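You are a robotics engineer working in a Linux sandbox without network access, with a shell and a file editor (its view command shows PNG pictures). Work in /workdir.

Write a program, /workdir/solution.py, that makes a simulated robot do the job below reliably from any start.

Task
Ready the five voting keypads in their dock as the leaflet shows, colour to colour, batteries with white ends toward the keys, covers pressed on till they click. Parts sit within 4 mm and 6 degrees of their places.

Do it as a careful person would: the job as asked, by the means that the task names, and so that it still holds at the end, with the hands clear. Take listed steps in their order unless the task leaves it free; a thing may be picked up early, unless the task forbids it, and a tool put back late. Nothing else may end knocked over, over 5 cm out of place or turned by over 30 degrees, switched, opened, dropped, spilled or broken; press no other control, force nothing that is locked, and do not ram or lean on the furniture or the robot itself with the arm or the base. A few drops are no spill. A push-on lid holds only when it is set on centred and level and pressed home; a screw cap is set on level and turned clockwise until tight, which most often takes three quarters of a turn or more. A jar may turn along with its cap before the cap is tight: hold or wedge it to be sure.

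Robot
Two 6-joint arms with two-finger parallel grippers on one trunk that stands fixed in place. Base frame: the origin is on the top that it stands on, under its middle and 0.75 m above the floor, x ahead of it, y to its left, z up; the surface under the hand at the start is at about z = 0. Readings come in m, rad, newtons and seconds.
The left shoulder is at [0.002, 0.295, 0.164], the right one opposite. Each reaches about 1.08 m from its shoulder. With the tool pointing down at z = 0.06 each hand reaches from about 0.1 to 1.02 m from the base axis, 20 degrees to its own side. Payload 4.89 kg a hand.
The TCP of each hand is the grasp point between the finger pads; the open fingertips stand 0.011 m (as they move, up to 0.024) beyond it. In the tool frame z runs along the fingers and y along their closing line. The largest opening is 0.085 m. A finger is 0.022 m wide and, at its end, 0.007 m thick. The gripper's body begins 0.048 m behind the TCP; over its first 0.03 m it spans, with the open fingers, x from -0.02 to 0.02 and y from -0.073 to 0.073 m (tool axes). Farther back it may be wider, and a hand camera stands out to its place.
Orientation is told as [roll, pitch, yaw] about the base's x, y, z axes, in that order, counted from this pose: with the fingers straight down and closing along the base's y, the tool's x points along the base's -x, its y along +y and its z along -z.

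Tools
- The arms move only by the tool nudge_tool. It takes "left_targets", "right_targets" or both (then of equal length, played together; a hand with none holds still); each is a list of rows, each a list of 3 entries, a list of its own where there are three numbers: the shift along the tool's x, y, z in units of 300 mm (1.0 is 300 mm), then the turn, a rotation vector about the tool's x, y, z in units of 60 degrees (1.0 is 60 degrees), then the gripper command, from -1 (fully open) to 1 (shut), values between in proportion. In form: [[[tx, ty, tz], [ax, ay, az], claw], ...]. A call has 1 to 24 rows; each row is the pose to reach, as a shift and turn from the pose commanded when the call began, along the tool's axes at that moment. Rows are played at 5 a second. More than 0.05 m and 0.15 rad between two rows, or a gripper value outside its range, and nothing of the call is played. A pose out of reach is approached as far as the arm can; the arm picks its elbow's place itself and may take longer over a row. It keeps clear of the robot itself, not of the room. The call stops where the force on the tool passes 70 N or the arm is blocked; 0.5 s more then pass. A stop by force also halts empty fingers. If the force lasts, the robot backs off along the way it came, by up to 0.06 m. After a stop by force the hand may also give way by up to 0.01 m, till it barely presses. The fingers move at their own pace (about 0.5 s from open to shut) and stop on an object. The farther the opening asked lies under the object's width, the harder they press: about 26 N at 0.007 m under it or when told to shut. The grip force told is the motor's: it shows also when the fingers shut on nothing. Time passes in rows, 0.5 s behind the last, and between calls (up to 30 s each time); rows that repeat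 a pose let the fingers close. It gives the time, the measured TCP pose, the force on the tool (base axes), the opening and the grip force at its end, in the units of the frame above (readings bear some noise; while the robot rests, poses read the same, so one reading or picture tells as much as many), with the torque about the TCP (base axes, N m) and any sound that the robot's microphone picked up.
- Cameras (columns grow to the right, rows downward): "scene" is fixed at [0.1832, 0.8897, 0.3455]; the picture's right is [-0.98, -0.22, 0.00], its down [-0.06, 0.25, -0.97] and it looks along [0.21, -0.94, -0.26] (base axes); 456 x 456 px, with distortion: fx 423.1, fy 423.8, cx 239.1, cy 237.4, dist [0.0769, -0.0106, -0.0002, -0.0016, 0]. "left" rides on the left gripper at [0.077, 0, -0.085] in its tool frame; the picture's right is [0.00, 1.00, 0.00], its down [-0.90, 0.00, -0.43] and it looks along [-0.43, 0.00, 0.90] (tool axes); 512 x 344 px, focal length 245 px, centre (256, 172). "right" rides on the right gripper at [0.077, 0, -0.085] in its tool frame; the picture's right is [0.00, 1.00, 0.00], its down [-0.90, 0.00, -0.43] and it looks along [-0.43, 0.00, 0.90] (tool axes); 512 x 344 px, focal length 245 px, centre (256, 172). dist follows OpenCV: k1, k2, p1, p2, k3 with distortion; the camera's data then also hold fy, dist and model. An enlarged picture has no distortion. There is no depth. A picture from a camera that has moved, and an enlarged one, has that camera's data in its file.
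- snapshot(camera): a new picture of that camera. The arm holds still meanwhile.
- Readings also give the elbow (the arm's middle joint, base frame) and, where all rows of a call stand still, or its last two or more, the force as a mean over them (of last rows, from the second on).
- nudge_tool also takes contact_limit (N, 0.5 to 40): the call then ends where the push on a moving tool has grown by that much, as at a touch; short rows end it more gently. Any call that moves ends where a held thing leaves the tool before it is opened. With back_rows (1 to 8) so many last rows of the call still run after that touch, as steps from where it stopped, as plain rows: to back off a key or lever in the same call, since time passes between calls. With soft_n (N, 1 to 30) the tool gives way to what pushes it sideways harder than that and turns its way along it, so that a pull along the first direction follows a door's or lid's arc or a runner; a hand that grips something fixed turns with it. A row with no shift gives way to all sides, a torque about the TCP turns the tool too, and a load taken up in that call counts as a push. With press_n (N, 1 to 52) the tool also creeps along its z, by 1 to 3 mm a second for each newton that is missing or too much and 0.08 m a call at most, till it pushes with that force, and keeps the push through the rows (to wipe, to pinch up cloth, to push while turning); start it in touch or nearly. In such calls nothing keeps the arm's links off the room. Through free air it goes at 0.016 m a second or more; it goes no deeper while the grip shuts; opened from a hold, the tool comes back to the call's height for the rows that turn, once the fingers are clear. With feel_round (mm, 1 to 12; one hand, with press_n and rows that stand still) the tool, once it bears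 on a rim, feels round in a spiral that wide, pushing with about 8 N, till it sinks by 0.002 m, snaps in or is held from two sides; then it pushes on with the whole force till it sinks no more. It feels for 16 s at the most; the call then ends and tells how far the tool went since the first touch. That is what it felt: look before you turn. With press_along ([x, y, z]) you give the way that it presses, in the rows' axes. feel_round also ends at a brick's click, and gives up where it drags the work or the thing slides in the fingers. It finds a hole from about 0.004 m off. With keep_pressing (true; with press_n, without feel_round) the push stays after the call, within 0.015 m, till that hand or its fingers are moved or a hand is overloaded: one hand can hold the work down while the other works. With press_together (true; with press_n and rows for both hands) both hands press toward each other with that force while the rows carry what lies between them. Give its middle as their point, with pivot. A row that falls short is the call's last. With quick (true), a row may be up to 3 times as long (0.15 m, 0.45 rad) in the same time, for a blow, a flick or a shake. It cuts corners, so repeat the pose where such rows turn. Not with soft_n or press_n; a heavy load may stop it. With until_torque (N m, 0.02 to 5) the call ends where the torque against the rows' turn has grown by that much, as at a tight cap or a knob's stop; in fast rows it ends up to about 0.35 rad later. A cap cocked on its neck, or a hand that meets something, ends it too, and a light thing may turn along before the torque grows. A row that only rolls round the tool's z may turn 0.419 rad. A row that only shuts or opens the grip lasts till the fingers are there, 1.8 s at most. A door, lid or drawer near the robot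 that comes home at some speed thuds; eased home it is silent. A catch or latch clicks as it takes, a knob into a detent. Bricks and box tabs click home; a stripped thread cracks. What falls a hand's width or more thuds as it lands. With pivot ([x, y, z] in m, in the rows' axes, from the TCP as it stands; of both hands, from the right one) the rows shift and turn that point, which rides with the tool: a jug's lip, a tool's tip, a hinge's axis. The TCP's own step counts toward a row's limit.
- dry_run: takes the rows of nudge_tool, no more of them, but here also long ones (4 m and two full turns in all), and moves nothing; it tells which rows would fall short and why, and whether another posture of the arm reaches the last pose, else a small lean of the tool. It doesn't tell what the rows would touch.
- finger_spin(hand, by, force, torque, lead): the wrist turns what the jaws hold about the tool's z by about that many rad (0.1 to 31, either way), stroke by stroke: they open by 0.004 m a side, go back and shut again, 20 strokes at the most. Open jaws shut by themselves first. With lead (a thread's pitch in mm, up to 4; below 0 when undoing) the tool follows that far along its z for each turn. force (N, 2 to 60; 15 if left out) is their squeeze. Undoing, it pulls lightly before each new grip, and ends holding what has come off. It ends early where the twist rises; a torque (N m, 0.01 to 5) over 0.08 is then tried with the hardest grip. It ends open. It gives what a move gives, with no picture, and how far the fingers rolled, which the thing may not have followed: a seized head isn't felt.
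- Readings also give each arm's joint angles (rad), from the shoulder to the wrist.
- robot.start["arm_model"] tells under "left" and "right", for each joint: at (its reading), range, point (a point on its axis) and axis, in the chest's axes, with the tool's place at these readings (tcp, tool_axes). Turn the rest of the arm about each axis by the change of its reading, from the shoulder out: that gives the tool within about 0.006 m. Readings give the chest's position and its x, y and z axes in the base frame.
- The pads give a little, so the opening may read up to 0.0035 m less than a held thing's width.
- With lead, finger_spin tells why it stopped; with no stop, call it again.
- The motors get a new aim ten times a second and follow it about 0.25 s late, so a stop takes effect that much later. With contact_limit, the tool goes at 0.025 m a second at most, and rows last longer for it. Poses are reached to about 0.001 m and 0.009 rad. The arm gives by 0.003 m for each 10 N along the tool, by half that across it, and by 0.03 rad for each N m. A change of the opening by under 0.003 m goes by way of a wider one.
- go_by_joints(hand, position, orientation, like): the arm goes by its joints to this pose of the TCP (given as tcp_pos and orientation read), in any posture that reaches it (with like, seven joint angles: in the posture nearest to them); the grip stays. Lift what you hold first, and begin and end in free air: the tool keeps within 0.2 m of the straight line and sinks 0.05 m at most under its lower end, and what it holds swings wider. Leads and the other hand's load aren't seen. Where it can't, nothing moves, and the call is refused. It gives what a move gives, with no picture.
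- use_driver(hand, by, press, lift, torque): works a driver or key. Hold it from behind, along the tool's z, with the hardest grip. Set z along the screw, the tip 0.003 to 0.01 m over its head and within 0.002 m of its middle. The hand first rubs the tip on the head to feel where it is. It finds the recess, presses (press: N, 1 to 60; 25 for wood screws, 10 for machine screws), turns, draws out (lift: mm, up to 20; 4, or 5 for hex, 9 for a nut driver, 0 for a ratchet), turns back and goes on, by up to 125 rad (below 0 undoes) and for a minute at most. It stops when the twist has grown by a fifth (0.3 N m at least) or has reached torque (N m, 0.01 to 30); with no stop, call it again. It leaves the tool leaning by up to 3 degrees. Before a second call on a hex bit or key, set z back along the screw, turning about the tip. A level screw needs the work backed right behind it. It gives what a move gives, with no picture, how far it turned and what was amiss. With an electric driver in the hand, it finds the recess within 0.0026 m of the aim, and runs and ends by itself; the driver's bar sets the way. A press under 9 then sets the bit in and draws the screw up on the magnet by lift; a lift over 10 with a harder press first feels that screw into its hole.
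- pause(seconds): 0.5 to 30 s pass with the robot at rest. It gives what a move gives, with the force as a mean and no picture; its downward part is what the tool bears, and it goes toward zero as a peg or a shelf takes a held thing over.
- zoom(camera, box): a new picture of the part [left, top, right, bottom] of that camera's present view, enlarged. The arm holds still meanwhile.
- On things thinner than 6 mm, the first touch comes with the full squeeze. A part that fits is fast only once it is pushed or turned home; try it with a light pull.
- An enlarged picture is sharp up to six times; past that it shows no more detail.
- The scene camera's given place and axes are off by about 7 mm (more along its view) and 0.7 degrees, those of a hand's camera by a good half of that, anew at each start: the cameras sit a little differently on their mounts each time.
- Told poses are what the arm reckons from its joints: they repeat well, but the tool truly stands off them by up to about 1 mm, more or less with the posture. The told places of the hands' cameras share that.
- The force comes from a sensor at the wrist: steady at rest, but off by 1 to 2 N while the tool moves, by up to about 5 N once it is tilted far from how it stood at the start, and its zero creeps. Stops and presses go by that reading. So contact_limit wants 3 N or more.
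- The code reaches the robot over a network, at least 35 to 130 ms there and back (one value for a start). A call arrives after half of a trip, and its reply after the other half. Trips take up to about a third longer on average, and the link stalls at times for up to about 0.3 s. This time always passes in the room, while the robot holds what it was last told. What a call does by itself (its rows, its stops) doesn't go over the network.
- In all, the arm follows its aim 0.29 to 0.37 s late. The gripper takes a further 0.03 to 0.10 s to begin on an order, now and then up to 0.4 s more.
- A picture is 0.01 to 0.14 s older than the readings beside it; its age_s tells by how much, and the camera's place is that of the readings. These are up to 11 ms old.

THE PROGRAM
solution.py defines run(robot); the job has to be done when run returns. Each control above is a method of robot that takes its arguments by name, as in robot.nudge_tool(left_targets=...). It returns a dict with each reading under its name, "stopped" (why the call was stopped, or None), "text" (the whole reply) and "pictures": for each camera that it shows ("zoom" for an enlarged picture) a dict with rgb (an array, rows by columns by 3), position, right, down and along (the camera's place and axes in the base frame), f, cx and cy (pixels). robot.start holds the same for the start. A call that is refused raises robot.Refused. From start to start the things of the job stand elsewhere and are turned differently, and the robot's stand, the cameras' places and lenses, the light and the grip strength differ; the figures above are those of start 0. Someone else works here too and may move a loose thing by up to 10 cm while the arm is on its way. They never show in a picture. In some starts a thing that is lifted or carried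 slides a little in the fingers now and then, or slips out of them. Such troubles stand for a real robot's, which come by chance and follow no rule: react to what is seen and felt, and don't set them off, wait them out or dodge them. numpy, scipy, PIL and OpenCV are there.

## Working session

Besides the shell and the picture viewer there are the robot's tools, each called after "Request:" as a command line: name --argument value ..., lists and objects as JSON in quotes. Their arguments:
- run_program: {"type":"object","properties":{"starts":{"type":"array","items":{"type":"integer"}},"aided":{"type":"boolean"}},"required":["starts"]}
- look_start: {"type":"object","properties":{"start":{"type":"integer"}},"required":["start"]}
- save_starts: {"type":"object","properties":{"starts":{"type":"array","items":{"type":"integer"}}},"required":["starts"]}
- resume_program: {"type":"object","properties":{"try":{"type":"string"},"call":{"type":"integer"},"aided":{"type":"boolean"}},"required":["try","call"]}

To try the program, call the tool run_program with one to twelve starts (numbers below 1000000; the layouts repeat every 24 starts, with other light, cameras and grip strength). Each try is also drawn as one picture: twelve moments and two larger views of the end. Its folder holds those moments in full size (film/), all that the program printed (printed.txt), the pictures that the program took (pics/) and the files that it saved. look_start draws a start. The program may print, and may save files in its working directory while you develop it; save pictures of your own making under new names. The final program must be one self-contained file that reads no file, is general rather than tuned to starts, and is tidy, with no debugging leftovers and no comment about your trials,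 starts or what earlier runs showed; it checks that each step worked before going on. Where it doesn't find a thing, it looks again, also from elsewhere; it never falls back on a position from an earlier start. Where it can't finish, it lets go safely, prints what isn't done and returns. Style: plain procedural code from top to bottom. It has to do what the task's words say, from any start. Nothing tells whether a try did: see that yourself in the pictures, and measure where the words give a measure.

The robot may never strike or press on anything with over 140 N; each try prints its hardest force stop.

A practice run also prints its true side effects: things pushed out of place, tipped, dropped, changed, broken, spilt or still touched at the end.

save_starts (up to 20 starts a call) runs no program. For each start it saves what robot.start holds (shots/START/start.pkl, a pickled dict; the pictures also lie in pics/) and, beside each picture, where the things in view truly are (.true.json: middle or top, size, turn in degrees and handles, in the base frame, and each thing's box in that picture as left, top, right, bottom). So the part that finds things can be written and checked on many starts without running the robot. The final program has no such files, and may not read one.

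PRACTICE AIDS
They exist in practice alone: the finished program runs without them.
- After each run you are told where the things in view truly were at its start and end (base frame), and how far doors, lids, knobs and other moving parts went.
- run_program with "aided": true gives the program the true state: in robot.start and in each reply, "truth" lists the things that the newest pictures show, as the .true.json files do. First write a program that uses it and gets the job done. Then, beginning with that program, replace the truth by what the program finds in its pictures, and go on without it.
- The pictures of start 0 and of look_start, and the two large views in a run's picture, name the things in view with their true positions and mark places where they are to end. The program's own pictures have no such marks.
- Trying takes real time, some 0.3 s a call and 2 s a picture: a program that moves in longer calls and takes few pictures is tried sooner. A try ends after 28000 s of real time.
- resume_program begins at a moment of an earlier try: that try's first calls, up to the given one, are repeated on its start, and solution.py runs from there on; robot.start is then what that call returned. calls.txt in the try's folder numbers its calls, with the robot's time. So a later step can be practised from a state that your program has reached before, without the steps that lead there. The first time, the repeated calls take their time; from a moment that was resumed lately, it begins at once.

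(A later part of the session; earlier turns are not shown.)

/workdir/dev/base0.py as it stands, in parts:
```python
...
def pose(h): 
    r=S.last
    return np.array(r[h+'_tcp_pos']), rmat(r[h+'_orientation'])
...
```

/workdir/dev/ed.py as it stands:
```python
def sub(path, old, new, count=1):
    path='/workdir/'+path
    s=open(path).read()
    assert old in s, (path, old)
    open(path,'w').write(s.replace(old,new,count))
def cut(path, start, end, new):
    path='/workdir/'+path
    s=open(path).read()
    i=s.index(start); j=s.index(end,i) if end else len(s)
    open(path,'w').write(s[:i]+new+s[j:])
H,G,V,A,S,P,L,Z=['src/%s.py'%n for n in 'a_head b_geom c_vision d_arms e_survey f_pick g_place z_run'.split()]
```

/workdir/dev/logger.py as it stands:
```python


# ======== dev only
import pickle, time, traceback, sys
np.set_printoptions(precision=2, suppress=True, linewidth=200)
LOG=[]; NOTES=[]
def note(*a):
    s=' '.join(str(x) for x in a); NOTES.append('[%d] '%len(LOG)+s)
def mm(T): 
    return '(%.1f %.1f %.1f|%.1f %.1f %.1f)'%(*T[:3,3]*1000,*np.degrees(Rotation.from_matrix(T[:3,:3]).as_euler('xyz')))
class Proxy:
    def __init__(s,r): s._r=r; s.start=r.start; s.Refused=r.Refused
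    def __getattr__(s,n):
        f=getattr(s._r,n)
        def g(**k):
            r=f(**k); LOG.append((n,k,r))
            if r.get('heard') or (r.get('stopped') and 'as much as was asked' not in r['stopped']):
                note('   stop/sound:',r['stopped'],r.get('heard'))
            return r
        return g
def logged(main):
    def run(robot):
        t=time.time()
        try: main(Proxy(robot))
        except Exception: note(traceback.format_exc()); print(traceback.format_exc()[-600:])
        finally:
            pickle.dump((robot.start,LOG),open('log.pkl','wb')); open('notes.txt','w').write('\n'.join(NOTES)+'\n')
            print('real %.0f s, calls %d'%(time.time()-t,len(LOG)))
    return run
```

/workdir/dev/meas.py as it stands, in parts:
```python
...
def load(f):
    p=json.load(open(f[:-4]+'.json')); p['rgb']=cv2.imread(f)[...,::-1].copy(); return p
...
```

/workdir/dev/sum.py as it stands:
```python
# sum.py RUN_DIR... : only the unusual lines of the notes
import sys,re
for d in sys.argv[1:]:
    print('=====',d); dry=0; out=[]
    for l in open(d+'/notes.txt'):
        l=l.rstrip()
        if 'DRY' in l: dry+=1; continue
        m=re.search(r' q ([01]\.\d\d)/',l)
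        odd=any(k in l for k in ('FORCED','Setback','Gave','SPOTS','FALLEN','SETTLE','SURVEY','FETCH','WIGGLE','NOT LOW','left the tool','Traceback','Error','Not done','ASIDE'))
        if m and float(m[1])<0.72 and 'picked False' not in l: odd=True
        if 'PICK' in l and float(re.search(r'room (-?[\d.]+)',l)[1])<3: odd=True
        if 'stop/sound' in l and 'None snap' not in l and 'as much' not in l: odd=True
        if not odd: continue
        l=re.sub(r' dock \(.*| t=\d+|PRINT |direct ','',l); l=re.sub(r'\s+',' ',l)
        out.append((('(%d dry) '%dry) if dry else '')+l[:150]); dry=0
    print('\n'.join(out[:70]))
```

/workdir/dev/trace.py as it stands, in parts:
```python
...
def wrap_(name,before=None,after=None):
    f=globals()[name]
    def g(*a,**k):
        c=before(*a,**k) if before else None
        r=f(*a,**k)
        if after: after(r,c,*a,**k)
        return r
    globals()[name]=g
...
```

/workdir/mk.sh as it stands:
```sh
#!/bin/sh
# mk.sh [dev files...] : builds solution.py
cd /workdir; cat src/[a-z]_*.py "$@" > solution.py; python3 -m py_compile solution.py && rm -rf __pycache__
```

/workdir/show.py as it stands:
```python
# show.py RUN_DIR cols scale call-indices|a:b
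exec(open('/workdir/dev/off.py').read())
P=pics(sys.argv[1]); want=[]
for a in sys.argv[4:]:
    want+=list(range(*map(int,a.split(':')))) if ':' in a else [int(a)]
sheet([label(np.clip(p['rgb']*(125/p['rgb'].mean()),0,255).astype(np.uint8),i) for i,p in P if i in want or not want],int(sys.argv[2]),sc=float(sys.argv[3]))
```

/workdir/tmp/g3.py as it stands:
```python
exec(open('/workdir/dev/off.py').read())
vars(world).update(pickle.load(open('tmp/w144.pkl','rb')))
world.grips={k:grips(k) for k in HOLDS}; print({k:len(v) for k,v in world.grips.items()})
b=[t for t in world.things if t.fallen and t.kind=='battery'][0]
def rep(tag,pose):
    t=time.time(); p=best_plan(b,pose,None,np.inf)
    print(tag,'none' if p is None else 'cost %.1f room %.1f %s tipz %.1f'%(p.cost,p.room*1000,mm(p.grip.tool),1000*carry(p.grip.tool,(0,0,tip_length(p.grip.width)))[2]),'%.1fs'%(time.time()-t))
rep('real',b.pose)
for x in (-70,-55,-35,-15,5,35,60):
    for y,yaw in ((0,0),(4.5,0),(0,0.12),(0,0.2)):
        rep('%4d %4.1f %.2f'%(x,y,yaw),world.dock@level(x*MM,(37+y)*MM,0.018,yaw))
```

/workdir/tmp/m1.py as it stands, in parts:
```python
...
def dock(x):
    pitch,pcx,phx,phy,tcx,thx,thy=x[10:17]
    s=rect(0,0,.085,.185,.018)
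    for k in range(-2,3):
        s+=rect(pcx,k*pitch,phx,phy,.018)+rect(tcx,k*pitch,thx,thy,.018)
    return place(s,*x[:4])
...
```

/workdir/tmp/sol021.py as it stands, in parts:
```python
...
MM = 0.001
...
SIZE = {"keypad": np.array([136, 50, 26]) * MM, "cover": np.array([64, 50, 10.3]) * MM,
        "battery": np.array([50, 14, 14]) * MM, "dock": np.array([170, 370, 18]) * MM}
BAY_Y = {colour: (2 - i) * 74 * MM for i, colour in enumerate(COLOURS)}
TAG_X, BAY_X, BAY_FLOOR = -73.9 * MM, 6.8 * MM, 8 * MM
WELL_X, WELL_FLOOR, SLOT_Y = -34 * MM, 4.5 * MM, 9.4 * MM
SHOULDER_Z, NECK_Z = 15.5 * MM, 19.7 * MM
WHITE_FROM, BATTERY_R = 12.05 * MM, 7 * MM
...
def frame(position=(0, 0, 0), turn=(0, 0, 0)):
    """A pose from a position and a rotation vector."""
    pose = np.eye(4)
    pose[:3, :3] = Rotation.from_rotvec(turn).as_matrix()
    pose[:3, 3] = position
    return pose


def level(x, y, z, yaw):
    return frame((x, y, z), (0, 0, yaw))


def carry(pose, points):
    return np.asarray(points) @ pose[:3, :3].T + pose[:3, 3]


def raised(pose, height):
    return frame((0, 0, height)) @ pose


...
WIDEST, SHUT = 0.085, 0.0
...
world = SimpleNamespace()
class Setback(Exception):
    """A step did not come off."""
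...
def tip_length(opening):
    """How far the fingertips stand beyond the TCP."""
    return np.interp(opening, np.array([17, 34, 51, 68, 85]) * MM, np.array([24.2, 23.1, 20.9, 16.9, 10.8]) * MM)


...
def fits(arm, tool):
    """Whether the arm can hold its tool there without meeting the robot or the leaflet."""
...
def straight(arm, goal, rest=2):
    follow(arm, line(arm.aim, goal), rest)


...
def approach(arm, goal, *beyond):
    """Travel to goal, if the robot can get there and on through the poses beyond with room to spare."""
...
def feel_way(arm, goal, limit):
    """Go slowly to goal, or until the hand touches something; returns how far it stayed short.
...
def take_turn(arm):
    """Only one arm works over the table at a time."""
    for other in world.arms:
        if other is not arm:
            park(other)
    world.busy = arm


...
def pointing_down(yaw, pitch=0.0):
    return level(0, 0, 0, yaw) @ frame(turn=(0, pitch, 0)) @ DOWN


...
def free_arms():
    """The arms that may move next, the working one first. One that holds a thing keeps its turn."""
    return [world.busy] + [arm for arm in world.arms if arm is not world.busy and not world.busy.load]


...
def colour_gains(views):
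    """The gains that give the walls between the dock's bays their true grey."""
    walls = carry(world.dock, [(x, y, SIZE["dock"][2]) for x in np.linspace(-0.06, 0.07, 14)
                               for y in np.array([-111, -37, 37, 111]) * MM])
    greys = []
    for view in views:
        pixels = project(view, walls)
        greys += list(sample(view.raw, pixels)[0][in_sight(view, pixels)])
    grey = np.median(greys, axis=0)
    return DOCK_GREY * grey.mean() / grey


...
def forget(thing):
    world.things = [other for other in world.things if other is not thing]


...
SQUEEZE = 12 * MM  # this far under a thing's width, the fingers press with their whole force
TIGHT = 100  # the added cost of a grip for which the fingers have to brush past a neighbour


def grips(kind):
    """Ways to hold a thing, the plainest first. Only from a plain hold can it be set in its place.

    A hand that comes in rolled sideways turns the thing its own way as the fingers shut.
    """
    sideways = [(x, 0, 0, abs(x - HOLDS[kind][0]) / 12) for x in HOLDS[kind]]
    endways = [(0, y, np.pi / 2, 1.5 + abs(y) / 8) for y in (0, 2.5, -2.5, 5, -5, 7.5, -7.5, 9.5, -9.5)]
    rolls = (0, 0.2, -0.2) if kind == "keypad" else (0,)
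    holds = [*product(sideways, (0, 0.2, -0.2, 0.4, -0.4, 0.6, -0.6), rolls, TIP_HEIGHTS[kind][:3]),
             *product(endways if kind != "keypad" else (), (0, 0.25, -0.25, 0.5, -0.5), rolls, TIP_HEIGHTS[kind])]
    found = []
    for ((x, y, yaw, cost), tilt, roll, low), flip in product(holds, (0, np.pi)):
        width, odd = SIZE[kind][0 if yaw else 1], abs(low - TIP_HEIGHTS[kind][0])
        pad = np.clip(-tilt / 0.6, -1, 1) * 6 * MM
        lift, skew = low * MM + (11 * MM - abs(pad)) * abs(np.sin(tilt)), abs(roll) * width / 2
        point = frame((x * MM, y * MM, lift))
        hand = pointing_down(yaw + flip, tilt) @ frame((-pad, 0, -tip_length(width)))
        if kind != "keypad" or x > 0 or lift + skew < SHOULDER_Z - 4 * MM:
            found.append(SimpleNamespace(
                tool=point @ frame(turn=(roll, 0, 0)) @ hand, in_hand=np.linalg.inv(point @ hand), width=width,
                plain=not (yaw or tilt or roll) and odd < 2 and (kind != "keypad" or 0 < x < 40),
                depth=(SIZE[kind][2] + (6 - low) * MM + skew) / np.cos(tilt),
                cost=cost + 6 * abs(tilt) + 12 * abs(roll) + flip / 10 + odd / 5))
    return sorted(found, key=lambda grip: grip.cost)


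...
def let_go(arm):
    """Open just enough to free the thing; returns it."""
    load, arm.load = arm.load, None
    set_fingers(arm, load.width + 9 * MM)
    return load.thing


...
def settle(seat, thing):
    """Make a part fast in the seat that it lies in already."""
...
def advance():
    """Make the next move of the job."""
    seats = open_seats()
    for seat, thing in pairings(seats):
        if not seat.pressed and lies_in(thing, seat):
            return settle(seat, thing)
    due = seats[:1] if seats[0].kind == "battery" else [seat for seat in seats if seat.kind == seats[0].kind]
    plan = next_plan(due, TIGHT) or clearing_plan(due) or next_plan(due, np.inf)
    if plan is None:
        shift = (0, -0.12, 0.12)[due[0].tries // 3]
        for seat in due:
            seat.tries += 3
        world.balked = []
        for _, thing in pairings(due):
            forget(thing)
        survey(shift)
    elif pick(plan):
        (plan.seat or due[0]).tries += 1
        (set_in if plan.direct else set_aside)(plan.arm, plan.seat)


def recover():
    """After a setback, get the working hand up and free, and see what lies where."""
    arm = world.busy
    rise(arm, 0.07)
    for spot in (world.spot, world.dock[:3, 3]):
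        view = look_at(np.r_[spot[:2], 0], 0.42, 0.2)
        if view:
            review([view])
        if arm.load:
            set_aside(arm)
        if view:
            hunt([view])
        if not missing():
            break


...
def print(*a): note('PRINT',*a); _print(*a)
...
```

```bash
cd /workdir; cat > tmp/e4.py <<'EOF'
import sys; sys.path.insert(0,'/workdir/dev')
from ed import *
sub(H,'''TAG_X, BAY_X,''','''WALL_Y = np.array([-111, -37, 37, 111]) * MM
TAG_X, BAY_X,''')
sub(S,'''    walls = carry(world.dock, [(x, y, SIZE["dock"][2]) for x in np.linspace(-0.06, 0.07, 14)
                               for y in np.array([-111, -37, 37, 111]) * MM])
''','''    walls = carry(world.dock, [(x, y, SIZE["dock"][2]) for x in np.linspace(-0.06, 0.07, 14) for y in WALL_Y])
''')
sub(P,'''TIGHT = 100  # the added cost of a grip for which the fingers have to brush past a neighbour
''','''TIGHT = 100  # the added cost of a grip for which the fingers have to brush past a neighbour
SHALLOW = 130  # and of one in which they do not get down to a battery's axis
''')
sub(P,'''        if kind != "keypad" or x > 0 or lift + skew < SHOULDER_Z - 4 * MM:
''','''        aside, _, ahead = carry(np.linalg.inv(point @ hand), (x * MM, 0, BATTERY_R))
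        if kind == "battery" and (ahead > tip_length(width) or abs(aside) > 10 * MM):
            cost += SHALLOW
        if kind != "keypad" or x > 0 or lift + skew < SHOULDER_Z - 4 * MM:
''')
open('/workdir/'+L,'a').write('''

def slide_out(battery):
    """Push a battery from between two keypads, where no finger fits beside it, toward the tags.

    Returns False if it does not lie so, or if no hand gets there.
    """
    x, y, z = carry(np.linalg.inv(world.dock), battery.pose[:3, 3])
    wall = WALL_Y[abs(WALL_Y - y).argmin()]
    if not (-0.063 < x < 0.085 and abs(y - wall) < 8 * MM and z < SIZE["dock"][2] + 4 * MM):
        return False
    for arm, flip in product(free_arms(), (0, np.pi)):
        start, end = (world.dock @ frame((along, wall, SIZE["dock"][2] + 4 * MM + tip_length(SHUT)))
                      @ pointing_down(flip) for along in (x + 0.042, -0.033))
        if fits(arm, start) and fits(arm, end):
            take_turn(arm)
            arm.opening, world.spot = SHUT, end[:3, 3]
            if approach(arm, raised(start, 0.04), start, end):
                world.balked.append((arm, start))
                forget(battery)
                if feel_way(arm, start, 4) < 2.5 * MM:
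                    feel_way(arm, end, 6)
                return True
    return False
''')
sub(Z,'''            return settle(seat, thing)
''','''            return settle(seat, thing)
    if any(slide_out(thing) for thing in world.things if thing.kind == "battery" and thing.fallen):
        return recover()
''')
sub(Z,'''"""After a setback, get the working hand up and free, and see what lies where."""''','''"""Get the working hand up and free, and see what now lies where."""''')
EOF
python3 tmp/e4.py; OMP_NUM_THREADS=1 timeout 500 python3 tmp/g3.py; grep -n "PICK battery" runs/021_start148/notes.txt | cut -c1-120; grep -n "" runs/021_start148/calls.txt | sed -n 180,186p | cut -c1-150
```

```text
{'keypad': 584, 'cover': 320, 'battery': 570}
real cost 10.5 room 4.9 (0.0 5.7 26.3|180.0 -28.6 -90.0) tipz 7.9 0.8s
 -70  0.0 0.00 cost 6.6 room 4.7 (-7.0 0.0 26.8|180.0 0.0 180.0) tipz 2.6 0.1s
 -70  4.5 0.00 cost 6.6 room 4.7 (-7.0 0.0 26.8|180.0 0.0 180.0) tipz 2.6 0.1s
 -70  0.0 0.12 cost 7.2 room 7.0 (-14.0 0.0 26.8|180.0 0.0 180.0) tipz 2.6 0.1s
 -70  0.0 0.20 cost 7.2 room 7.0 (-14.0 0.0 26.8|180.0 0.0 180.0) tipz 2.6 0.1s
 -55  0.0 0.00 cost 10.5 room 5.0 (0.0 5.7 26.3|180.0 -28.6 -90.0) tipz 7.9 0.9s
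 -55  4.5 0.00 cost 11.1 room 7.0 (-22.7 0.0 28.8|180.0 -34.4 -0.0) tipz 8.8 1.0s
 -55  0.0 0.12 cost 10.5 room 4.4 (0.0 -2.2 29.1|-180.0 -14.3 -90.0) tipz 8.7 0.9s
 -55  0.0 0.20 cost 12.2 room 3.5 (-22.7 0.0 28.8|180.0 -34.4 -0.0) tipz 8.8 1.2s
 -35  0.0 0.00 cost 10.8 room 4.2 (0.0 5.7 26.3|180.0 -28.6 -90.0) tipz 7.9 1.1s
 -35  4.5 0.00 cost 11.4 room 4.2 (0.0 0.7 26.3|180.0 -28.6 -90.0) tipz 7.9 1.1s
 -35  0.0 0.12 cost 11.7 room 4.0 (-0.0 -3.2 28.0|-180.0 28.6 -90.0) tipz 9.6 1.2s
 -35  0.0 0.20 cost 16.5 room 1.8 (0.0 0.7 28.0|180.0 -28.6 -90.0) tipz 9.6 1.2s
 -15  0.0 0.00 cost 18.1 room 0.4 (0.0 0.0 23.6|180.0 0.0 -90.0) tipz 2.6 1.2s
 -15  4.5 0.00 cost 17.2 room 0.7 (0.0 -5.0 23.6|180.0 0.0 -90.0) tipz 2.6 1.3s
 -15  0.0 0.12 cost 135.0 room -1.9 (0.0 3.2 28.0|180.0 -28.6 -90.0) tipz 9.6 1.3s
 -15  0.0 0.20 cost 135.3 room -1.9 (0.0 0.7 28.0|180.0 -28.6 -90.0) tipz 9.6 1.2s
   5  0.0 0.00 cost 18.2 room 0.4 (0.0 0.0 23.6|180.0 0.0 -90.0) tipz 2.6 1.3s
   5  4.5 0.00 cost 17.2 room 0.7 (0.0 -5.0 23.6|180.0 0.0 -90.0) tipz 2.6 1.3s
   5  0.0 0.12 cost 135.1 room -1.9 (0.0 3.2 28.0|180.0 -28.6 -90.0) tipz 9.6 1.1s
   5  0.0 0.20 cost 135.4 room -1.9 (0.0 0.7 28.0|180.0 -28.6 -90.0) tipz 9.6 1.2s
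  35  0.0 0.00 cost 18.4 room 0.3 (0.0 0.0 23.6|180.0 0.0 -90.0) tipz 2.6 1.1s
  35  4.5 0.00 cost 17.1 room 0.8 (0.0 -5.0 23.6|180.0 0.0 -90.0) tipz 2.6 1.2s
  35  0.0 0.12 cost 153.3 room 0.1 (0.0 5.7 31.2|180.0 -28.6 -90.0) tipz 12.8 3.2s
  35  0.0 0.20 cost 264.1 room -1.7 (0.0 5.7 31.2|180.0 -28.6 -90.0) tipz 12.8 3.1s
  60  0.0 0.00 cost 18.2 room 0.4 (0.0 0.0 23.6|180.0 0.0 -90.0) tipz 2.6 1.3s
  60  4.5 0.00 cost 17.0 room 0.8 (0.0 -5.0 23.6|180.0 0.0 -90.0) tipz 2.6 1.4s
  60  0.0 0.12 cost 122.1 room -0.3 (0.0 2.5 23.6|180.0 0.0 -90.0) tipz 2.6 1.4s
  60  0.0 0.20 cost 123.5 room -0.6 (0.0 5.0 23.6|180.0 0.0 -90.0) tipz 2.6 1.3s
51:[148] PICK battery -> ('red', 1) right cost 0.0 room 7.0 direct  (639.0 -382.0 -0.0|-0.0 -0.0 49.6) grip (0.0 0.0 26.
60:[165] PICK battery -> ('yellow', 1) right cost 0.0 room 7.0 direct  (530.8 -449.2 -0.0|0.0 -0.0 34.5) grip (0.0 0.0 2
69:[183] PICK battery -> ('green', 1) right cost 0.0 room 7.0 direct  (485.1 -16.5 -0.0|0.0 -0.0 -10.3) grip (0.0 0.0 26
78:[200] PICK battery -> ('blue', 1) right cost 0.0 room 7.0 direct  (180.8 90.9 -0.0|-0.0 -0.0 -178.1) grip (0.0 0.0 26
87:[223] PICK battery -> ('orange', 1) right cost 0.0 room 7.0 direct  (650.3 -300.6 -0.0|-0.0 -0.0 56.8) grip (0.0 0.0 
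96:[241] PICK battery -> ('red', -1) right cost 0.3 room 7.0 direct  (155.6 -37.1 -0.0|-0.0 -0.1 -14.9) grip (0.0 0.0 26
105:[264] PICK battery -> ('yellow', -1) right cost 0.3 room 7.0 direct  (477.5 -305.6 8.0|-0.0 -0.0 156.2) grip (0.0 0.
114:[284] PICK battery -> ('green', -1) right cost 0.3 room 7.0 direct  (311.0 -299.1 8.0|0.0 -0.0 -80.1) grip (0.0 0.0 
123:[304] PICK battery -> ('blue', -1) right cost 0.3 room 7.0 direct  (572.2 -304.8 8.0|-0.0 -0.0 -38.3) grip (0.0 0.0 
132:[321] PICK battery -> ('orange', -1) left cost 1.2 room 7.0 direct  (235.7 -413.9 -0.0|0.0 -0.1 55.8) grip (0.0 0.0 
180:180 288.9 s nudge_tool
181:181 290.7 s nudge_tool
182:182 293.0 s nudge_tool
183:183 294.0 s nudge_tool
184:184 296.6 s nudge_tool
185:185 296.6 s zoom
186:186 298.1 s nudge_tool
```

```bash
cd /workdir; cat > dev/groove.py <<'EOF'
# drops batteries on purpose over the dock (grooves and elsewhere)
CAP=1100
RNG=None; LEFT=[6]; DONE=set(); _set_in=set_in
def set_in(arm,seat):
    global RNG
    if RNG is None: RNG=np.random.default_rng(int(abs(world.dock[0,3])*1e6))
    if seat.kind=='battery' and LEFT[0]>0 and id(seat) not in DONE and (seat.side<0 or seat.colour in ('red',) ):
        DONE.add(id(seat)); LEFT[0]-=1; seat.tries-=1
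        for _ in range(10):
            x=RNG.uniform(-0.055,0.07); y=RNG.choice(WALL_Y)+RNG.uniform(-4,4)*MM; yaw=RNG.choice([0,np.pi])+RNG.uniform(-.12,.12)
            goal=world.dock@level(x,y,0.037,yaw)@np.linalg.inv(arm.load.in_hand)
            if fits(arm,goal) and approach(arm,raised(goal,0.02),goal):
                straight(arm,goal); thing=let_go(arm); world.spot=goal[:3,3]
                note('FORCED DROP in dock frame',np.array([x,y])*1000,yaw)
                raise Setback('the battery slipped out')
    return _set_in(arm,seat)
EOF
cat >> dev/trace.py <<'EOF'
wrap_('slide_out',after=lambda r,c,b:r and note('SLID',mm(np.linalg.inv(world.dock)@b.pose)))
EOF
sed -i "s/'FORCED','Setback'/'FORCED','SLID','Setback'/" dev/sum.py; ./mk.sh dev/logger.py dev/groove.py dev/trace.py
```

```text
(no output)
```

Request:
run_program --starts '[168,172,179,189]'

```text
start 168: the program ran to its end; ended at 1712 s after 957 calls; force stops 0; side effects: none; picture: runs/022_start168/film.png
truly, at the start (base frame, m): keypad dock middle [0.445, 0.02, 0.009], turned 96.0 degrees; voting keypad middle [0.465, 0.318, 0.021], turned -89.0 degrees; voting keypad middle [0.252, 0.14, 0.013], turned -51.0 degrees; voting keypad middle [0.537, 0.32, 0.021], turned -89.0 degrees; voting keypad middle [0.321, 0.314, 0.021], turned -89.0 degrees; voting keypad middle [0.393, 0.316, 0.021], turned -89.0 degrees; battery middle [0.259, -0.4, 0.015], turned 177.0 degrees; battery middle [0.434, -0.364, 0.015], turned -87.0 degrees; battery middle [0.326, -0.377, 0.015], turned 100.0 degrees; battery cover middle [0.604, -0.509, 0.005], turned -54.0 degrees; battery middle [0.54, -0.232, 0.015], turned -90.0 degrees; battery cover middle [0.646, -0.388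, 0.005], turned 10.0 degrees; battery middle [0.502, -0.309, 0.015], turned 61.0 degrees; battery middle [0.575, -0.297, 0.015], turned -126.0 degrees; battery cover middle [0.301, -0.516, 0.005], turned 64.0 degrees; battery middle [0.398, -0.441, 0.012], turned 110.0 degrees
truly, at the end (base frame, m): keypad dock middle [0.449, 0.021, 0.009], turned 98.0 degrees; voting keypad middle [0.462, -0.127, 0.021], turned -172.0 degrees; voting keypad middle [0.452, -0.053, 0.021], turned -172.0 degrees; voting keypad middle [0.443, 0.02, 0.021], turned -172.0 degrees; voting keypad middle [0.433, 0.094, 0.021], turned -172.0 degrees; voting keypad middle [0.422, 0.166, 0.021], turned -172.0 degrees; battery middle [0.457, 0.161, 0.02], turned -173.0 degrees; battery cover middle [0.496, -0.123, 0.029], turned 7.0 degrees; battery cover middle [0.486, -0.048, 0.029], turned 7.0 degrees; battery middle [0.468, 0.089, 0.02], turned -173.0 degrees; battery cover middle [0.477, 0.024, 0.029], turned -172.0 degrees; battery cover middle [0.467, 0.098, 0.029], turned -173.0 degrees; battery middle [0.466, 0.107, 0.02], turned -173.0 degrees; battery middle [0.495, -0.113, 0.02], turned -173.0 degrees; battery cover middle [0.48, -0.384, 0.013], turned -90.0 degrees; keypad leaflet middle [0.742, 0.112, 0.133], turned -90.0 degrees
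Setback: the battery slipped out.
Setback: the battery was not gripped.
Setback: the battery slipped out.
Setback: the battery slipped out.
Setback: the battery slipped out.
Setback: the battery was not gripped.
Setback: the battery was not gripped.
Setback: the battery slipped out.
Not done: battery for the orange bay, cover for the orange bay.
real 2394 s, calls 957

start 172: the program ran to its end; ended at 1418 s after 811 calls; force stops 0; side effects: none; picture: runs/022_start172/film.png
truly, at the start (base frame, m): keypad dock middle [0.34, 0.07, 0.009], turned -90.0 degrees; voting keypad middle [0.48, 0.365, 0.021], turned -90.0 degrees; voting keypad middle [0.164, 0.196, 0.013], turned 82.0 degrees; voting keypad middle [0.519, 0.21, 0.013], turned 23.0 degrees; voting keypad middle [0.336, 0.365, 0.021], turned -90.0 degrees; voting keypad middle [0.408, 0.365, 0.021], turned -90.0 degrees; battery middle [0.531, -0.448, 0.007], turned 34.0 degrees; battery middle [0.181, 0.091, 0.007], turned 180.0 degrees; battery middle [0.651, -0.3, 0.007], turned 55.0 degrees; battery middle [0.311, -0.299, 0.015], turned -81.0 degrees; battery cover middle [0.599, -0.215, 0.011], turned -67.0 degrees; battery middle [0.573, -0.305, 0.015], turned -39.0 degrees; battery middle [0.156, -0.037, 0.007], turned -14.0 degrees; battery cover middle [0.531, -0.084, 0.005], turned 28.0 degrees; battery middle [0.639, -0.381, 0.007], turned 50.0 degrees; battery middle [0.486, -0.017, 0.007], turned -8.0 degrees
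truly, at the end (base frame, m): keypad dock middle [0.334, 0.07, 0.009], turned -89.0 degrees; voting keypad middle [0.337, 0.219, 0.021], turned 1.0 degrees; voting keypad middle [0.34, 0.144, 0.021], turned 1.0 degrees; voting keypad middle [0.341, 0.07, 0.021], turned 1.0 degrees; voting keypad middle [0.343, -0.004, 0.021], turned 1.0 degrees; voting keypad middle [0.345, -0.078, 0.021], turned 1.0 degrees; battery cover middle [0.303, 0.218, 0.029], turned 1.0 degrees; battery cover middle [0.306, 0.143, 0.029], turned -179.0 degrees; battery middle [0.304, 0.208, 0.02], turned 2.0 degrees; battery cover middle [0.307, 0.069, 0.029], turned 1.0 degrees; battery middle [0.303, 0.227, 0.02], turned 2.0 degrees; battery cover middle [0.309, -0.005, 0.029], turned -179.0 degrees; battery middle [0.311, -0.089, 0.02], turned 1.0 degrees; keypad board middle [0.408, 0.365, 0.004], turned -90.0 degrees
Setback: the yellow keypad is not where it was.
Setback: the battery slipped out.
Setback: the battery slipped out.
Setback: the battery slipped out.
Setback: the battery was not gripped.
Setback: the battery was not gripped.
Setback: the battery was not gripped.
Setback: the battery slipped out.
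Setback: the battery slipped out.
Setback: the battery slipped out.
Setback: the battery was not gripped.
Setback: the battery was not gripped.
All five keypads are ready in their dock.
real 2081 s, calls 811

start 179: the program ran to its end; ended at 2019 s after 1101 calls; force stops 0; side effects: none; picture: runs/022_start179/film.png
truly, at the start (base frame, m): keypad dock middle [0.285, 0.022, 0.009], turned -90.0 degrees; voting keypad middle [0.496, 0.295, 0.021], turned 71.0 degrees; voting keypad middle [0.067, 0.133, 0.013], turned 122.0 degrees; voting keypad middle [0.473, 0.157, 0.013], turned -175.0 degrees; voting keypad middle [0.294, 0.318, 0.021], turned -89.0 degrees; voting keypad middle [0.366, 0.319, 0.021], turned -89.0 degrees; battery middle [0.158, 0.04, 0.007], turned -64.0 degrees; battery middle [0.116, -0.07, 0.007], turned 102.0 degrees; battery cover middle [0.28, -0.43, 0.012], turned -173.0 degrees; battery middle [0.431, -0.059, 0.007], turned 54.0 degrees; battery middle [0.548, -0.317, 0.012], turned 168.0 degrees; battery cover middle [0.602, -0.397, 0.005], turned 4.0 degrees; battery middle [0.398, -0.244, 0.015], turned 77.0 degrees; battery middle [0.117, -0.181, 0.007], turned 16.0 degrees; battery cover middle [0.528, -0.508, 0.005], turned 134.0 degrees; battery middle [0.207, -0.402, 0.015], turned -24.0 degrees
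truly, at the end (base frame, m): keypad dock middle [0.27, 0.022, 0.009], turned -93.0 degrees; voting keypad middle [0.284, 0.169, 0.021], turned -3.0 degrees; voting keypad middle [0.281, 0.095, 0.021], turned -3.0 degrees; voting keypad middle [0.276, 0.022, 0.021], turned -3.0 degrees; voting keypad middle [0.273, -0.053, 0.021], turned -3.0 degrees; voting keypad middle [0.27, -0.127, 0.021], turned -3.0 degrees; battery middle [0.247, 0.106, 0.02], turned -3.0 degrees; battery middle [0.243, 0.033, 0.02], turned -3.0 degrees; battery cover middle [0.28, -0.43, 0.012], turned -173.0 degrees; battery middle [0.237, -0.116, 0.02], turned -3.0 degrees; battery middle [0.242, 0.014, 0.02], turned -3.0 degrees; battery middle [0.313, -0.015, 0.025], turned 178.0 degrees; battery middle [0.251, 0.18, 0.02], turned -3.0 degrees; battery cover middle [0.528, -0.508, 0.005], turned 134.0 degrees; battery middle [0.262, -0.013, 0.025], turned -178.0 degrees; battery middle [0.25, 0.162, 0.02], turned -2.0 degrees
Setback: the battery slipped out.
Setback: the battery slipped out.
Setback: the battery slipped out.
Setback: the battery slipped out.
Setback: the battery slipped out.
Setback: the battery was not gripped.
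Setback: the battery was not gripped.
Traceback (most recent call last):
  File "solution.py", line 1865, in run
    try: main(Proxy(robot))
         ~~~~^^^^^^^^^^^^^^
  File "solution.py", line 1831, in run
    step()
    ~~~~^^
  File "solution.py", line 1892, in g
    c=before(*a,**k) if before else None
      ~~~~~~^^^^^^^^
  File "solution.py", line 1925, in cap_
    if len(LOG)>CAP: raise Capped()
                     ^^^^^^^^^^^^^^
<run_path>.Capped

real 2878 s, calls 1101

start 189: the program ran to its end; ended at 1734 s after 1008 calls; force stops 0; side effects: none; picture: runs/022_start189/film.png
truly, at the start (base frame, m): keypad dock middle [0.306, 0.056, 0.009], turned -179.0 degrees; voting keypad middle [0.479, 0.264, 0.021], turned -93.0 degrees; voting keypad middle [0.22, 0.314, 0.021], turned -4.0 degrees; voting keypad middle [0.553, 0.205, 0.021], turned 79.0 degrees; voting keypad middle [0.335, 0.271, 0.021], turned -93.0 degrees; voting keypad middle [0.407, 0.267, 0.021], turned -93.0 degrees; battery middle [0.366, -0.142, 0.007], turned -164.0 degrees; battery middle [0.401, -0.178, 0.007], turned 177.0 degrees; battery cover middle [0.269, -0.362, 0.013], turned 101.0 degrees; battery middle [0.193, -0.147, 0.007], turned 147.0 degrees; battery middle [0.507, -0.078, 0.007], turned 37.0 degrees; battery cover middle [0.65, -0.276, 0.005], turned 69.0 degrees; battery middle [0.596, -0.417, 0.007], turned 97.0 degrees; battery middle [0.528, -0.178, 0.007], turned 154.0 degrees; battery cover middle [0.085, -0.271, 0.005], turned 42.0 degrees; battery middle [0.286, -0.274, 0.015], turned -151.0 degrees
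truly, at the end (base frame, m): keypad dock middle [0.306, 0.071, 0.009], turned 176.0 degrees; voting keypad middle [0.454, 0.056, 0.021], turned -93.0 degrees; voting keypad middle [0.379, 0.06, 0.021], turned -93.0 degrees; voting keypad middle [0.306, 0.064, 0.021], turned -93.0 degrees; voting keypad middle [0.232, 0.07, 0.021], turned -94.0 degrees; voting keypad middle [0.158, 0.074, 0.021], turned -93.0 degrees; battery middle [0.446, 0.09, 0.02], turned -93.0 degrees; battery cover middle [0.456, 0.09, 0.029], turned -93.0 degrees; battery middle [0.465, 0.089, 0.02], turned -93.0 degrees; battery cover middle [0.381, 0.094, 0.029], turned -93.0 degrees; battery cover middle [0.308, 0.098, 0.029], turned -93.0 degrees; battery cover middle [0.234, 0.103, 0.029], turned -94.0 degrees; battery cover middle [0.16, 0.108, 0.029], turned -94.0 degrees; keypad board middle [0.407, 0.267, 0.004], turned -93.0 degrees; keypad leaflet middle [0.734, -0.002, 0.133], turned -85.0 degrees
Setback: the battery was not gripped.
Setback: the battery slipped out.
Setback: the battery slipped out.
Setback: the battery slipped out.
Setback: the battery slipped out.
Setback: the battery slipped out.
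Setback: the battery was not gripped.
Setback: the battery slipped out.
Setback: the orange cover slipped out.
Setback: the right arm was held up.
Setback: the orange cover slipped out.
All five keypads are ready in their dock.
real 2403 s, calls 1008
```

```bash
cd /workdir; for s in 179; do grep -E "FORCED|SLID|Setback|FALLEN|fallen|SURVEY|SETTLE|REVIEW|SPOTS" runs/022_start$s/notes.txt | sed -E 's/ t=[0-9]+//; s/ +/ /g; s/PRINT //; s/in dock frame//' | cut -c1-150 | head -90; done
```

```text
[166] FORCED DROP  [ 34.98 -110.26] 3.0518265560068163
[166] Setback: the battery slipped out.
[169] REVIEW missing [('battery', 'teal')] dock (284.4 21.5 0.8|-0.0 0.2 -0.2)
[169] SPOTS battery teal [[327. -89. 20.]]
[173] FALLEN battery teal ('(322.6 -88.7 18.4|-0.2 2.0 173.0)', '0.96') q 0.96/60
[178] SLID (38.6 -110.1 17.7|-0.3 2.3 173.2)
[183] REVIEW missing [('battery', 'teal')] dock (284.4 21.5 0.8|-0.0 0.2 -0.2)
[183] SPOTS battery teal [[217. -87. 20.]]
[189] FALLEN battery teal ('(214.9 -90.2 18.6|0.1 2.3 179.4)', '0.73') q 0.80/60
[189] PICK battery -> ('red', 1) left cost 1.2 room 7.0 direct fallen (214.9 -90.2 18.6|0.1 2.3 179.4) grip (14.0 0.0 26.8|180.0 0.0 180.0)
[310] FORCED DROP  [ -40.13 -110.51] 3.136900008948537
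[310] Setback: the battery slipped out.
[315] REVIEW missing [('battery', 'teal')] dock (284.4 21.5 0.8|-0.0 0.2 -0.2)
[315] SPOTS battery teal [[257. -95. 20.]
[319] FALLEN battery teal ('(247.3 -95.0 19.1|-0.0 1.4 178.9)', '1.00') q 1.00/60
[323] SLID (-36.7 -116.7 18.1|-0.1 1.6 179.2)
[328] REVIEW missing [('battery', 'teal')] dock (284.4 21.5 0.8|-0.0 0.2 -0.2)
[328] SPOTS battery teal [[217. -95. 20.]
[333] FALLEN battery teal ('(215.5 -95.2 18.5|0.2 1.7 -179.7)', '0.61') q 0.80/60
[333] PICK battery -> ('red', -1) left cost 1.2 room 7.0 direct fallen (215.5 -95.2 18.5|0.2 1.7 -179.7) grip (14.0 0.0 26.8|180.0 0.0 180.0)
[366] FORCED DROP  [ 51.4 -36.11] 3.214266560169939
[366] Setback: the battery slipped out.
[369] REVIEW missing [('battery', 'teal')] dock (284.4 21.5 0.8|-0.0 0.2 -0.2)
[369] SPOTS battery teal [[ 345. -11. 20.]
[373] FALLEN battery teal ('(336.4 -15.0 19.0|0.0 0.3 -175.7)', '1.00') q 1.00/60
[377] SLID (52.2 -36.4 18.4|-0.0 0.5 -175.5)
[381] REVIEW missing [('battery', 'teal')] dock (284.4 21.5 0.8|-0.0 0.2 -0.2)
[381] SPOTS battery teal [[ 335. -11. 20.]
[385] FALLEN battery teal ('(329.0 -14.8 18.7|0.0 0.8 -179.0)', '1.00') q 1.00/60
[389] SLID (44.7 -36.1 18.0|-0.0 1.0 -178.8)
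[393] REVIEW missing [('battery', 'teal')] dock (284.4 21.5 0.8|-0.0 0.2 -0.2)
[393] SPOTS battery teal [[ 335. -11. 20.]
[397] FALLEN battery teal ('(328.8 -14.9 18.0|0.0 2.4 -178.8)', '0.92') q 0.96/60
[402] SLID (44.5 -36.2 17.3|-0.0 2.6 -178.6)
[407] REVIEW missing [('battery', 'teal')] dock (281.0 21.3 0.3|-0.0 0.0 -0.8)
[407] SPOTS battery teal [[ 331. -11. 20.]
[411] FALLEN battery teal ('(326.8 -14.9 19.1|-0.0 5.0 179.9)', '1.00') q 1.00/60
[419] SLID (46.3 -35.6 18.8|-0.0 5.0 -179.3)
[423] REVIEW missing [('battery', 'teal')] dock (281.0 21.3 0.3|-0.0 0.0 -0.8)
[423] SPOTS battery teal [[331. -11. 20.]
[427] FALLEN battery teal ('(325.0 -14.5 18.8|0.0 -2.4 179.6)', '0.78') q 0.78/60
[432] SLID (44.5 -35.2 18.5|-0.0 -2.4 -179.6)
[437] REVIEW missing [('battery', 'teal')] dock (279.5 21.3 -0.4|-0.0 -0.0 -1.4)
[437] SPOTS battery teal [[335. -17. 20.]
[441] FALLEN battery teal ('(323.7 -14.4 18.3|0.0 1.6 179.9)', '0.96') q 0.98/60
[477] FORCED DROP  [ 33.95 111.49] 0.11844231889867679
[477] Setback: the battery slipped out.
[480] REVIEW missing [('battery', 'teal')] dock (279.5 21.3 -0.4|-0.0 -0.0 -1.4)
[480] SPOTS battery teal [[309. 129. 20.]
[484] FALLEN battery teal ('(318.2 132.0 18.1|0.2 -0.3 5.0)', '0.73') q 0.76/60
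[488] SLID (35.9 111.6 18.4|0.2 -0.3 6.5)
[491] REVIEW missing [('battery', 'teal')] dock (279.5 21.3 -0.4|-0.0 -0.0 -1.4)
[491] SPOTS battery teal [[299. 129. 20.]
[495] FALLEN battery teal ('(308.2 132.6 18.8|-0.7 -1.5 4.4)', '0.65') q 0.69/60
[498] SLID (25.9 112.0 19.1|-0.7 -1.4 5.8)
[501] REVIEW missing [('battery', 'teal')] dock (279.5 21.3 -0.4|-0.0 -0.0 -1.4)
[501] SPOTS battery teal [[299. 129. 20.]
[505] FALLEN battery teal ('(307.9 132.4 18.3|0.3 -0.8 3.5)', '0.69') q 0.69/60
[511] SLID (25.6 111.7 18.7|0.3 -0.8 4.9)
[516] REVIEW missing [('battery', 'teal')] dock (279.5 21.3 -0.4|-0.0 -0.0 -1.4)
[516] SPOTS battery teal [[203. 137. 20.]
[522] FALLEN battery teal ('(211.7 135.3 17.3|0.3 3.4 -2.7)', '0.63') q 0.63/60
[522] PICK battery -> ('green', -1) right cost 0.6 room 5.0 direct fallen (211.7 135.3 17.3|0.3 3.4 -2.7) grip (-7.0 0.0 26.8|180.0 0.0 180.0)
[566] FORCED DROP  [ -2.27 -34.05] 3.2534020916277346
[566] Setback: the battery slipped out.
[571] REVIEW missing [('battery', 'teal')] dock (279.5 21.3 -0.4|-0.0 -0.0 -1.4)
[571] SPOTS battery teal [[277. -11. 20.]
[575] FALLEN battery teal ('(272.8 -14.0 19.3|0.0 0.7 -176.7)', '0.94') q 0.94/60
[578] SLID (-5.8 -35.5 19.7|-0.0 0.7 -175.2)
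[582] REVIEW missing [('battery', 'teal')] dock (279.5 21.3 -0.4|-0.0 -0.0 -1.4)
[582] SPOTS battery teal [[ 285. -9. 20.]
[586] FALLEN battery teal ('(272.3 -13.9 18.2|0.2 0.0 -176.4)', '0.92') q 0.94/60
[590] SLID (-6.4 -35.3 18.5|0.2 -0.0 -175.0)
[595] REVIEW missing [('battery', 'teal')] dock (279.5 21.3 -0.4|-0.0 -0.0 -1.4)
[595] SPOTS battery teal [[283. -15. 20.]]
[599] FALLEN battery teal ('(272.6 -13.9 18.9|-0.2 1.1 -176.6)', '0.94') q 0.94/60
[607] SLID (-6.1 -35.3 19.3|-0.2 1.1 -175.2)
[611] REVIEW missing [('battery', 'teal')] dock (279.5 21.3 -0.4|-0.0 -0.0 -1.4)
[611] SPOTS battery teal [[279. -17. 20.]]
[616] FALLEN battery teal ('(273.7 -13.4 19.0|-0.0 4.5 -176.6)', '0.78') q 0.78/60
[620] SLID (-4.9 -34.8 19.3|-0.1 4.5 -175.1)
[625] REVIEW missing [('battery', 'teal')] dock (279.5 21.3 -0.4|-0.0 -0.0 -1.4)
[625] SPOTS battery teal [[285. -11. 20.]
[630] FALLEN battery teal ('(272.9 -13.8 18.0|0.6 1.0 -176.8)', '0.67') q 0.69/60
[630] SURVEY 0
[654] REVIEW missing [('battery', 'teal'), ('battery', 'teal')] dock (279.5 21.3 -0.4|-0.0 -0.0 -1.4)
[654] SPOTS battery teal [[ 325. -23. 20. ]
[658] FALLEN battery teal ('(272.6 -13.9 19.1|0.0 1.8 -176.8)', '0.86') q 0.86/60
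[658] SPOTS battery teal [[ 325. -23. 20. ]
[662] FALLEN battery teal ('(324.8 -15.1 18.9|-0.0 3.3 179.8)', '0.90') q 0.94/60
```

```bash
cd /workdir; for s in 179 172; do grep -B3 "SLID" runs/022_start$s/notes.txt | grep -E "felt|SLID" | sed -E 's/ +/ /g' | cut -c1-110 | head -36; done; python3 - <<'EOF'
import pickle,numpy as np
s,L=pickle.load(open('runs/022_start179/log.pkl','rb'))
for i in list(range(374,377))+list(range(386,389))+list(range(399,402)):
    n,k,r=L[i]
    if n=='nudge_tool':
        a='left' if 'left_targets' in k else 'right'
        print(i,a,len(k[a+'_targets']),np.round(r[a+'_tcp_pos'],4),r[a+'_contact_force'],r[a+'_torque'],r[a+'_grip_width'],r['stopped'])
EOF
python3 show.py runs/022_start179 3 0.8 368:386
```

```text
[176] felt [-0.78 -0.73 -2.35] [0.3 0.1 1. ] tipz 24.9 touch 
[178] felt [ 0.58 -0.2 0.33] [ 0.6 -0.2 1.2] tipz 22.7 
[178] SLID (38.6 -110.1 17.7|-0.3 2.3 173.2)
[322] felt [-0.28 -0.24 -0.33] [0.8 0.3 0.9] tipz 23.2 touch 
[323] felt [-0.21 0.3 -0.38] [0.7 0. 1.2] tipz 23.4 
[323] SLID (-36.7 -116.7 18.1|-0.1 1.6 179.2)
[376] felt [-0.55 -0.57 -0.57] [ 0.9 -0.5 1.6] tipz 23.0 
[377] felt [-114.3 0.07 -1.51] [ 0.8 -0.8 1. ] tipz 24.0 touch 
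[377] SLID (52.2 -36.4 18.4|-0.0 0.5 -175.5)
[388] felt [-0.52 -0.6 0.36] [0.9 0. 1.4] tipz 22.1 
[389] felt [-113.01 0.07 1.09] [ 1.5 -0.5 0.7] tipz 21.4 touch 
[389] SLID (44.7 -36.1 18.0|-0.0 1.0 -178.8)
[401] felt [ 0.58 0.6 -0.14] [ 1. -0.1 0.8] tipz 22.6 
[402] felt [112.61 0.13 -0.6 ] [0.9 0.2 0.8] tipz 23.1 touch 
[402] SLID (44.5 -36.2 17.3|-0.0 2.6 -178.6)
[418] felt [-1.77 -0.88 0.88] [0.1 0.3 1. ] tipz 21.4 
[419] felt [-114.53 -0.39 0.29] [0.7 0.3 0.5] tipz 22.0 touch 
[419] SLID (46.3 -35.6 18.8|-0.0 5.0 -179.3)
[431] felt [0.42 0.32 0.58] [ 0.2 -0.1 1.2] tipz 21.7 
[432] felt [113.73 0.4 0.39] [0.1 0.2 0.6] tipz 21.9 touch 
[432] SLID (44.5 -35.2 18.5|-0.0 -2.4 -179.6)
[487] felt [-1.58 0.39 -1.03] [-0.3 3.5 2.4] tipz 22.7 
[488] felt [-97.84 0.73 -0.74] [-1.7 3.2 1.1] tipz 22.4 touch 
[488] SLID (35.9 111.6 18.4|0.2 -0.3 6.5)
[498] felt [-1.25 0.33 -2.73] [0.1 2. 0.8] tipz 24.4 touch 
[498] SLID (25.9 112.0 19.1|-0.7 -1.4 5.8)
[509] felt [ 0.2 -0.6 -1.64] [-0.5 1.2 1.5] tipz 23.3 touch 
[511] felt [ 0.13 0. -0.4 ] [-0.1 0.2 0.7] tipz 22.0 
[511] SLID (25.6 111.7 18.7|0.3 -0.8 4.9)
[578] felt [ 1.33 0.03 -9.93] [ 0.7 -0.3 1.9] tipz 31.6 touch 
[578] SLID (-5.8 -35.5 19.7|-0.0 0.7 -175.2)
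[590] felt [ 0.02 0.45 -10.13] [ 0.4 -0.1 2. ] tipz 31.8 touch 
[590] SLID (-6.4 -35.3 18.5|0.2 -0.0 -175.0)
[607] felt [ 0.39 0.05 -10.33] [-0.6 1.2 1.4] tipz 32.0 touch 
[607] SLID (-6.1 -35.3 19.3|-0.2 1.1 -175.2)
[620] felt [ 0.69 0.19 -10.33] [-0.5 0.7 1.1] tipz 32.0 touch 
[181] felt [ 0.19 -0.38 1. ] [0.2 1. 0.1] tipz 21.0 
[182] felt [ 0.48 -1.04 1.38] [-0.3 -0.3 -0.3] tipz 20.7 
[182] SLID (-34.0 34.9 18.2|-0.0 0.1 4.6)
[314] felt [-0.73 0.02 -0.93] [-0.5 -1.8 1.5] tipz 22.9 
[315] felt [-44.25 -0.36 0.09] [-0.7 -2. 0.1] tipz 21.9 touch 
[315] SLID (-19.5 108.6 18.5|-1.5 -0.5 5.0)
[326] felt [-0.39 0.46 -2.41] [-0.5 -0.9 0.4] tipz 24.4 touch 
[327] felt [-0.34 -0.13 -0.72] [-0.1 -0.9 -0.6] tipz 22.8 
[327] SLID (-28.2 110.0 17.8|0.4 0.2 3.2)
[373] felt [0.3 0.66 0.03] [-0.4 -0.8 -0.3] tipz 21.8 
[374] felt [-113.64 0.78 0.75] [-0.2 -1.2 -0.5] tipz 21.1 touch 
[374] SLID (51.1 110.9 18.4|0.3 -0.2 0.4)
[383] felt [-0.55 -0.3 -0.15] [-0.7 -1. 0.2] tipz 22.0 
[384] felt [-111.55 -0.43 -0.94] [-1. -0.5 -0.5] tipz 22.8 touch 
[384] SLID (40.9 110.1 18.0|0.1 -0.0 0.2)
[394] felt [ 0.29 -0.29 1.15] [-0.3 -0.8 0.3] tipz 20.7 
[395] felt [110.35 -0.06 0.26] [ 0. -0.2 0.8] tipz 21.6 touch 
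[395] SLID (40.3 110.4 17.6|-0.0 0.1 0.1)
[408] felt [ 0.29 -0.02 -0.45] [ 0.3 -1.3 1.4] tipz 22.3 
[409] felt [-109.74 0.66 -0.34] [ 0.9 -0.7 1.3] tipz 22.2 touch 
[409] SLID (39.2 110.4 6.7|-0.0 -3.7 0.4)
[419] felt [ 0.62 0.56 -0.21] [ 0.1 -0.9 1.1] tipz 21.9 
[420] felt [114. 0.26 -0.72] [ 0.9 -1. 1.9] tipz 22.4 touch 
[420] SLID (44.4 109.3 18.8|0.0 -0.4 -0.3)
[521] felt [ 1.01 -0.32 -1.77] [ 0.4 -1.5 1.5] tipz 23.5 touch 
[523] felt [-0.09 0.37 -0.13] [ 0.9 -0.7 1.3] tipz 21.8 
[523] SLID (5.2 -40.3 19.3|0.0 -1.2 5.3)
[579] felt [ 0.83 -0.63 -0.77] [-0.3 -0.7 -0.6] tipz 22.5 touch 
[580] felt [ 0.21 0.26 -0.5 ] [-0.1 -1.1 -0.4] tipz 22.2 
[580] SLID (-37.9 -111.3 18.7|0.0 -1.0 0.3)
[625] felt [ 0.61 -0.36 -0.38] [-0.1 -1.7 -0.5] tipz 22.1 
[626] felt [-112.5 0.15 -0.68] [-0.5 -0.7 -0.6] tipz 22.4 touch 
[626] SLID (44.9 38.3 18.1|-0.1 -0.3 -177.2)
[635] felt [0.14 0.34 0.72] [-0.5 -1.1 0.4] tipz 21.0 
[636] felt [111.79 0.43 0.32] [-0.2 -0.7 -0.6] tipz 21.4 touch 
[636] SLID (43.4 39.7 18.4|0.7 0.7 -178.9)
374 left 10 [ 0.3791 -0.0155  0.0874] [1.0, -0.3, 0.6] [0.02, 0.15, -0.01] 0.0 None
375 left 15 [ 0.3791 -0.0164  0.0472] [0.9, -0.5, 1.6] [0.04, 0.14, -0.01] 0.0 None
376 left 22 [ 0.3657 -0.0157  0.0482] [0.8, -0.8, 1.0] [0.09, 0.12, -0.01] 0.0 stopped in row 7 (left hand): the force on the tool changed by as much as was asked; the commanded pose now lies on the row's line, as far along as the tool got
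386 left 10 [ 0.3717 -0.0163  0.0858] [1.1, -1.0, 0.8] [0.13, 0.14, 0.0] 0.0 None
387 left 15 [ 0.3716 -0.0164  0.0463] [0.9, 0.0, 1.4] [-0.01, 0.12, 0.0] 0.0 None
388 left 22 [ 0.3644 -0.0157  0.0456] [1.5, -0.5, 0.7] [0.05, 0.2, 0.0] 0.0 stopped in row 5 (left hand): the force on the tool changed by as much as was asked; the commanded pose now lies on the row's line, as far along as the tool got
399 left 13 [ 0.3715 -0.0161  0.0867] [1.2, -0.4, 1.0] [0.02, 0.16, -0.01] 0.0 None
400 left 15 [ 0.3715 -0.0164  0.0468] [1.0, -0.1, 0.8] [-0.02, 0.15, 0.0] 0.0 None
401 left 22 [ 0.364  -0.0159  0.0473] [0.9, 0.2, 0.8] [-0.06, 0.13, 0.01] 0.0 stopped in row 5 (left hand): the force on the tool changed by as much as was asked; the commanded pose now lies on the row's line, as far along as the tool got
```

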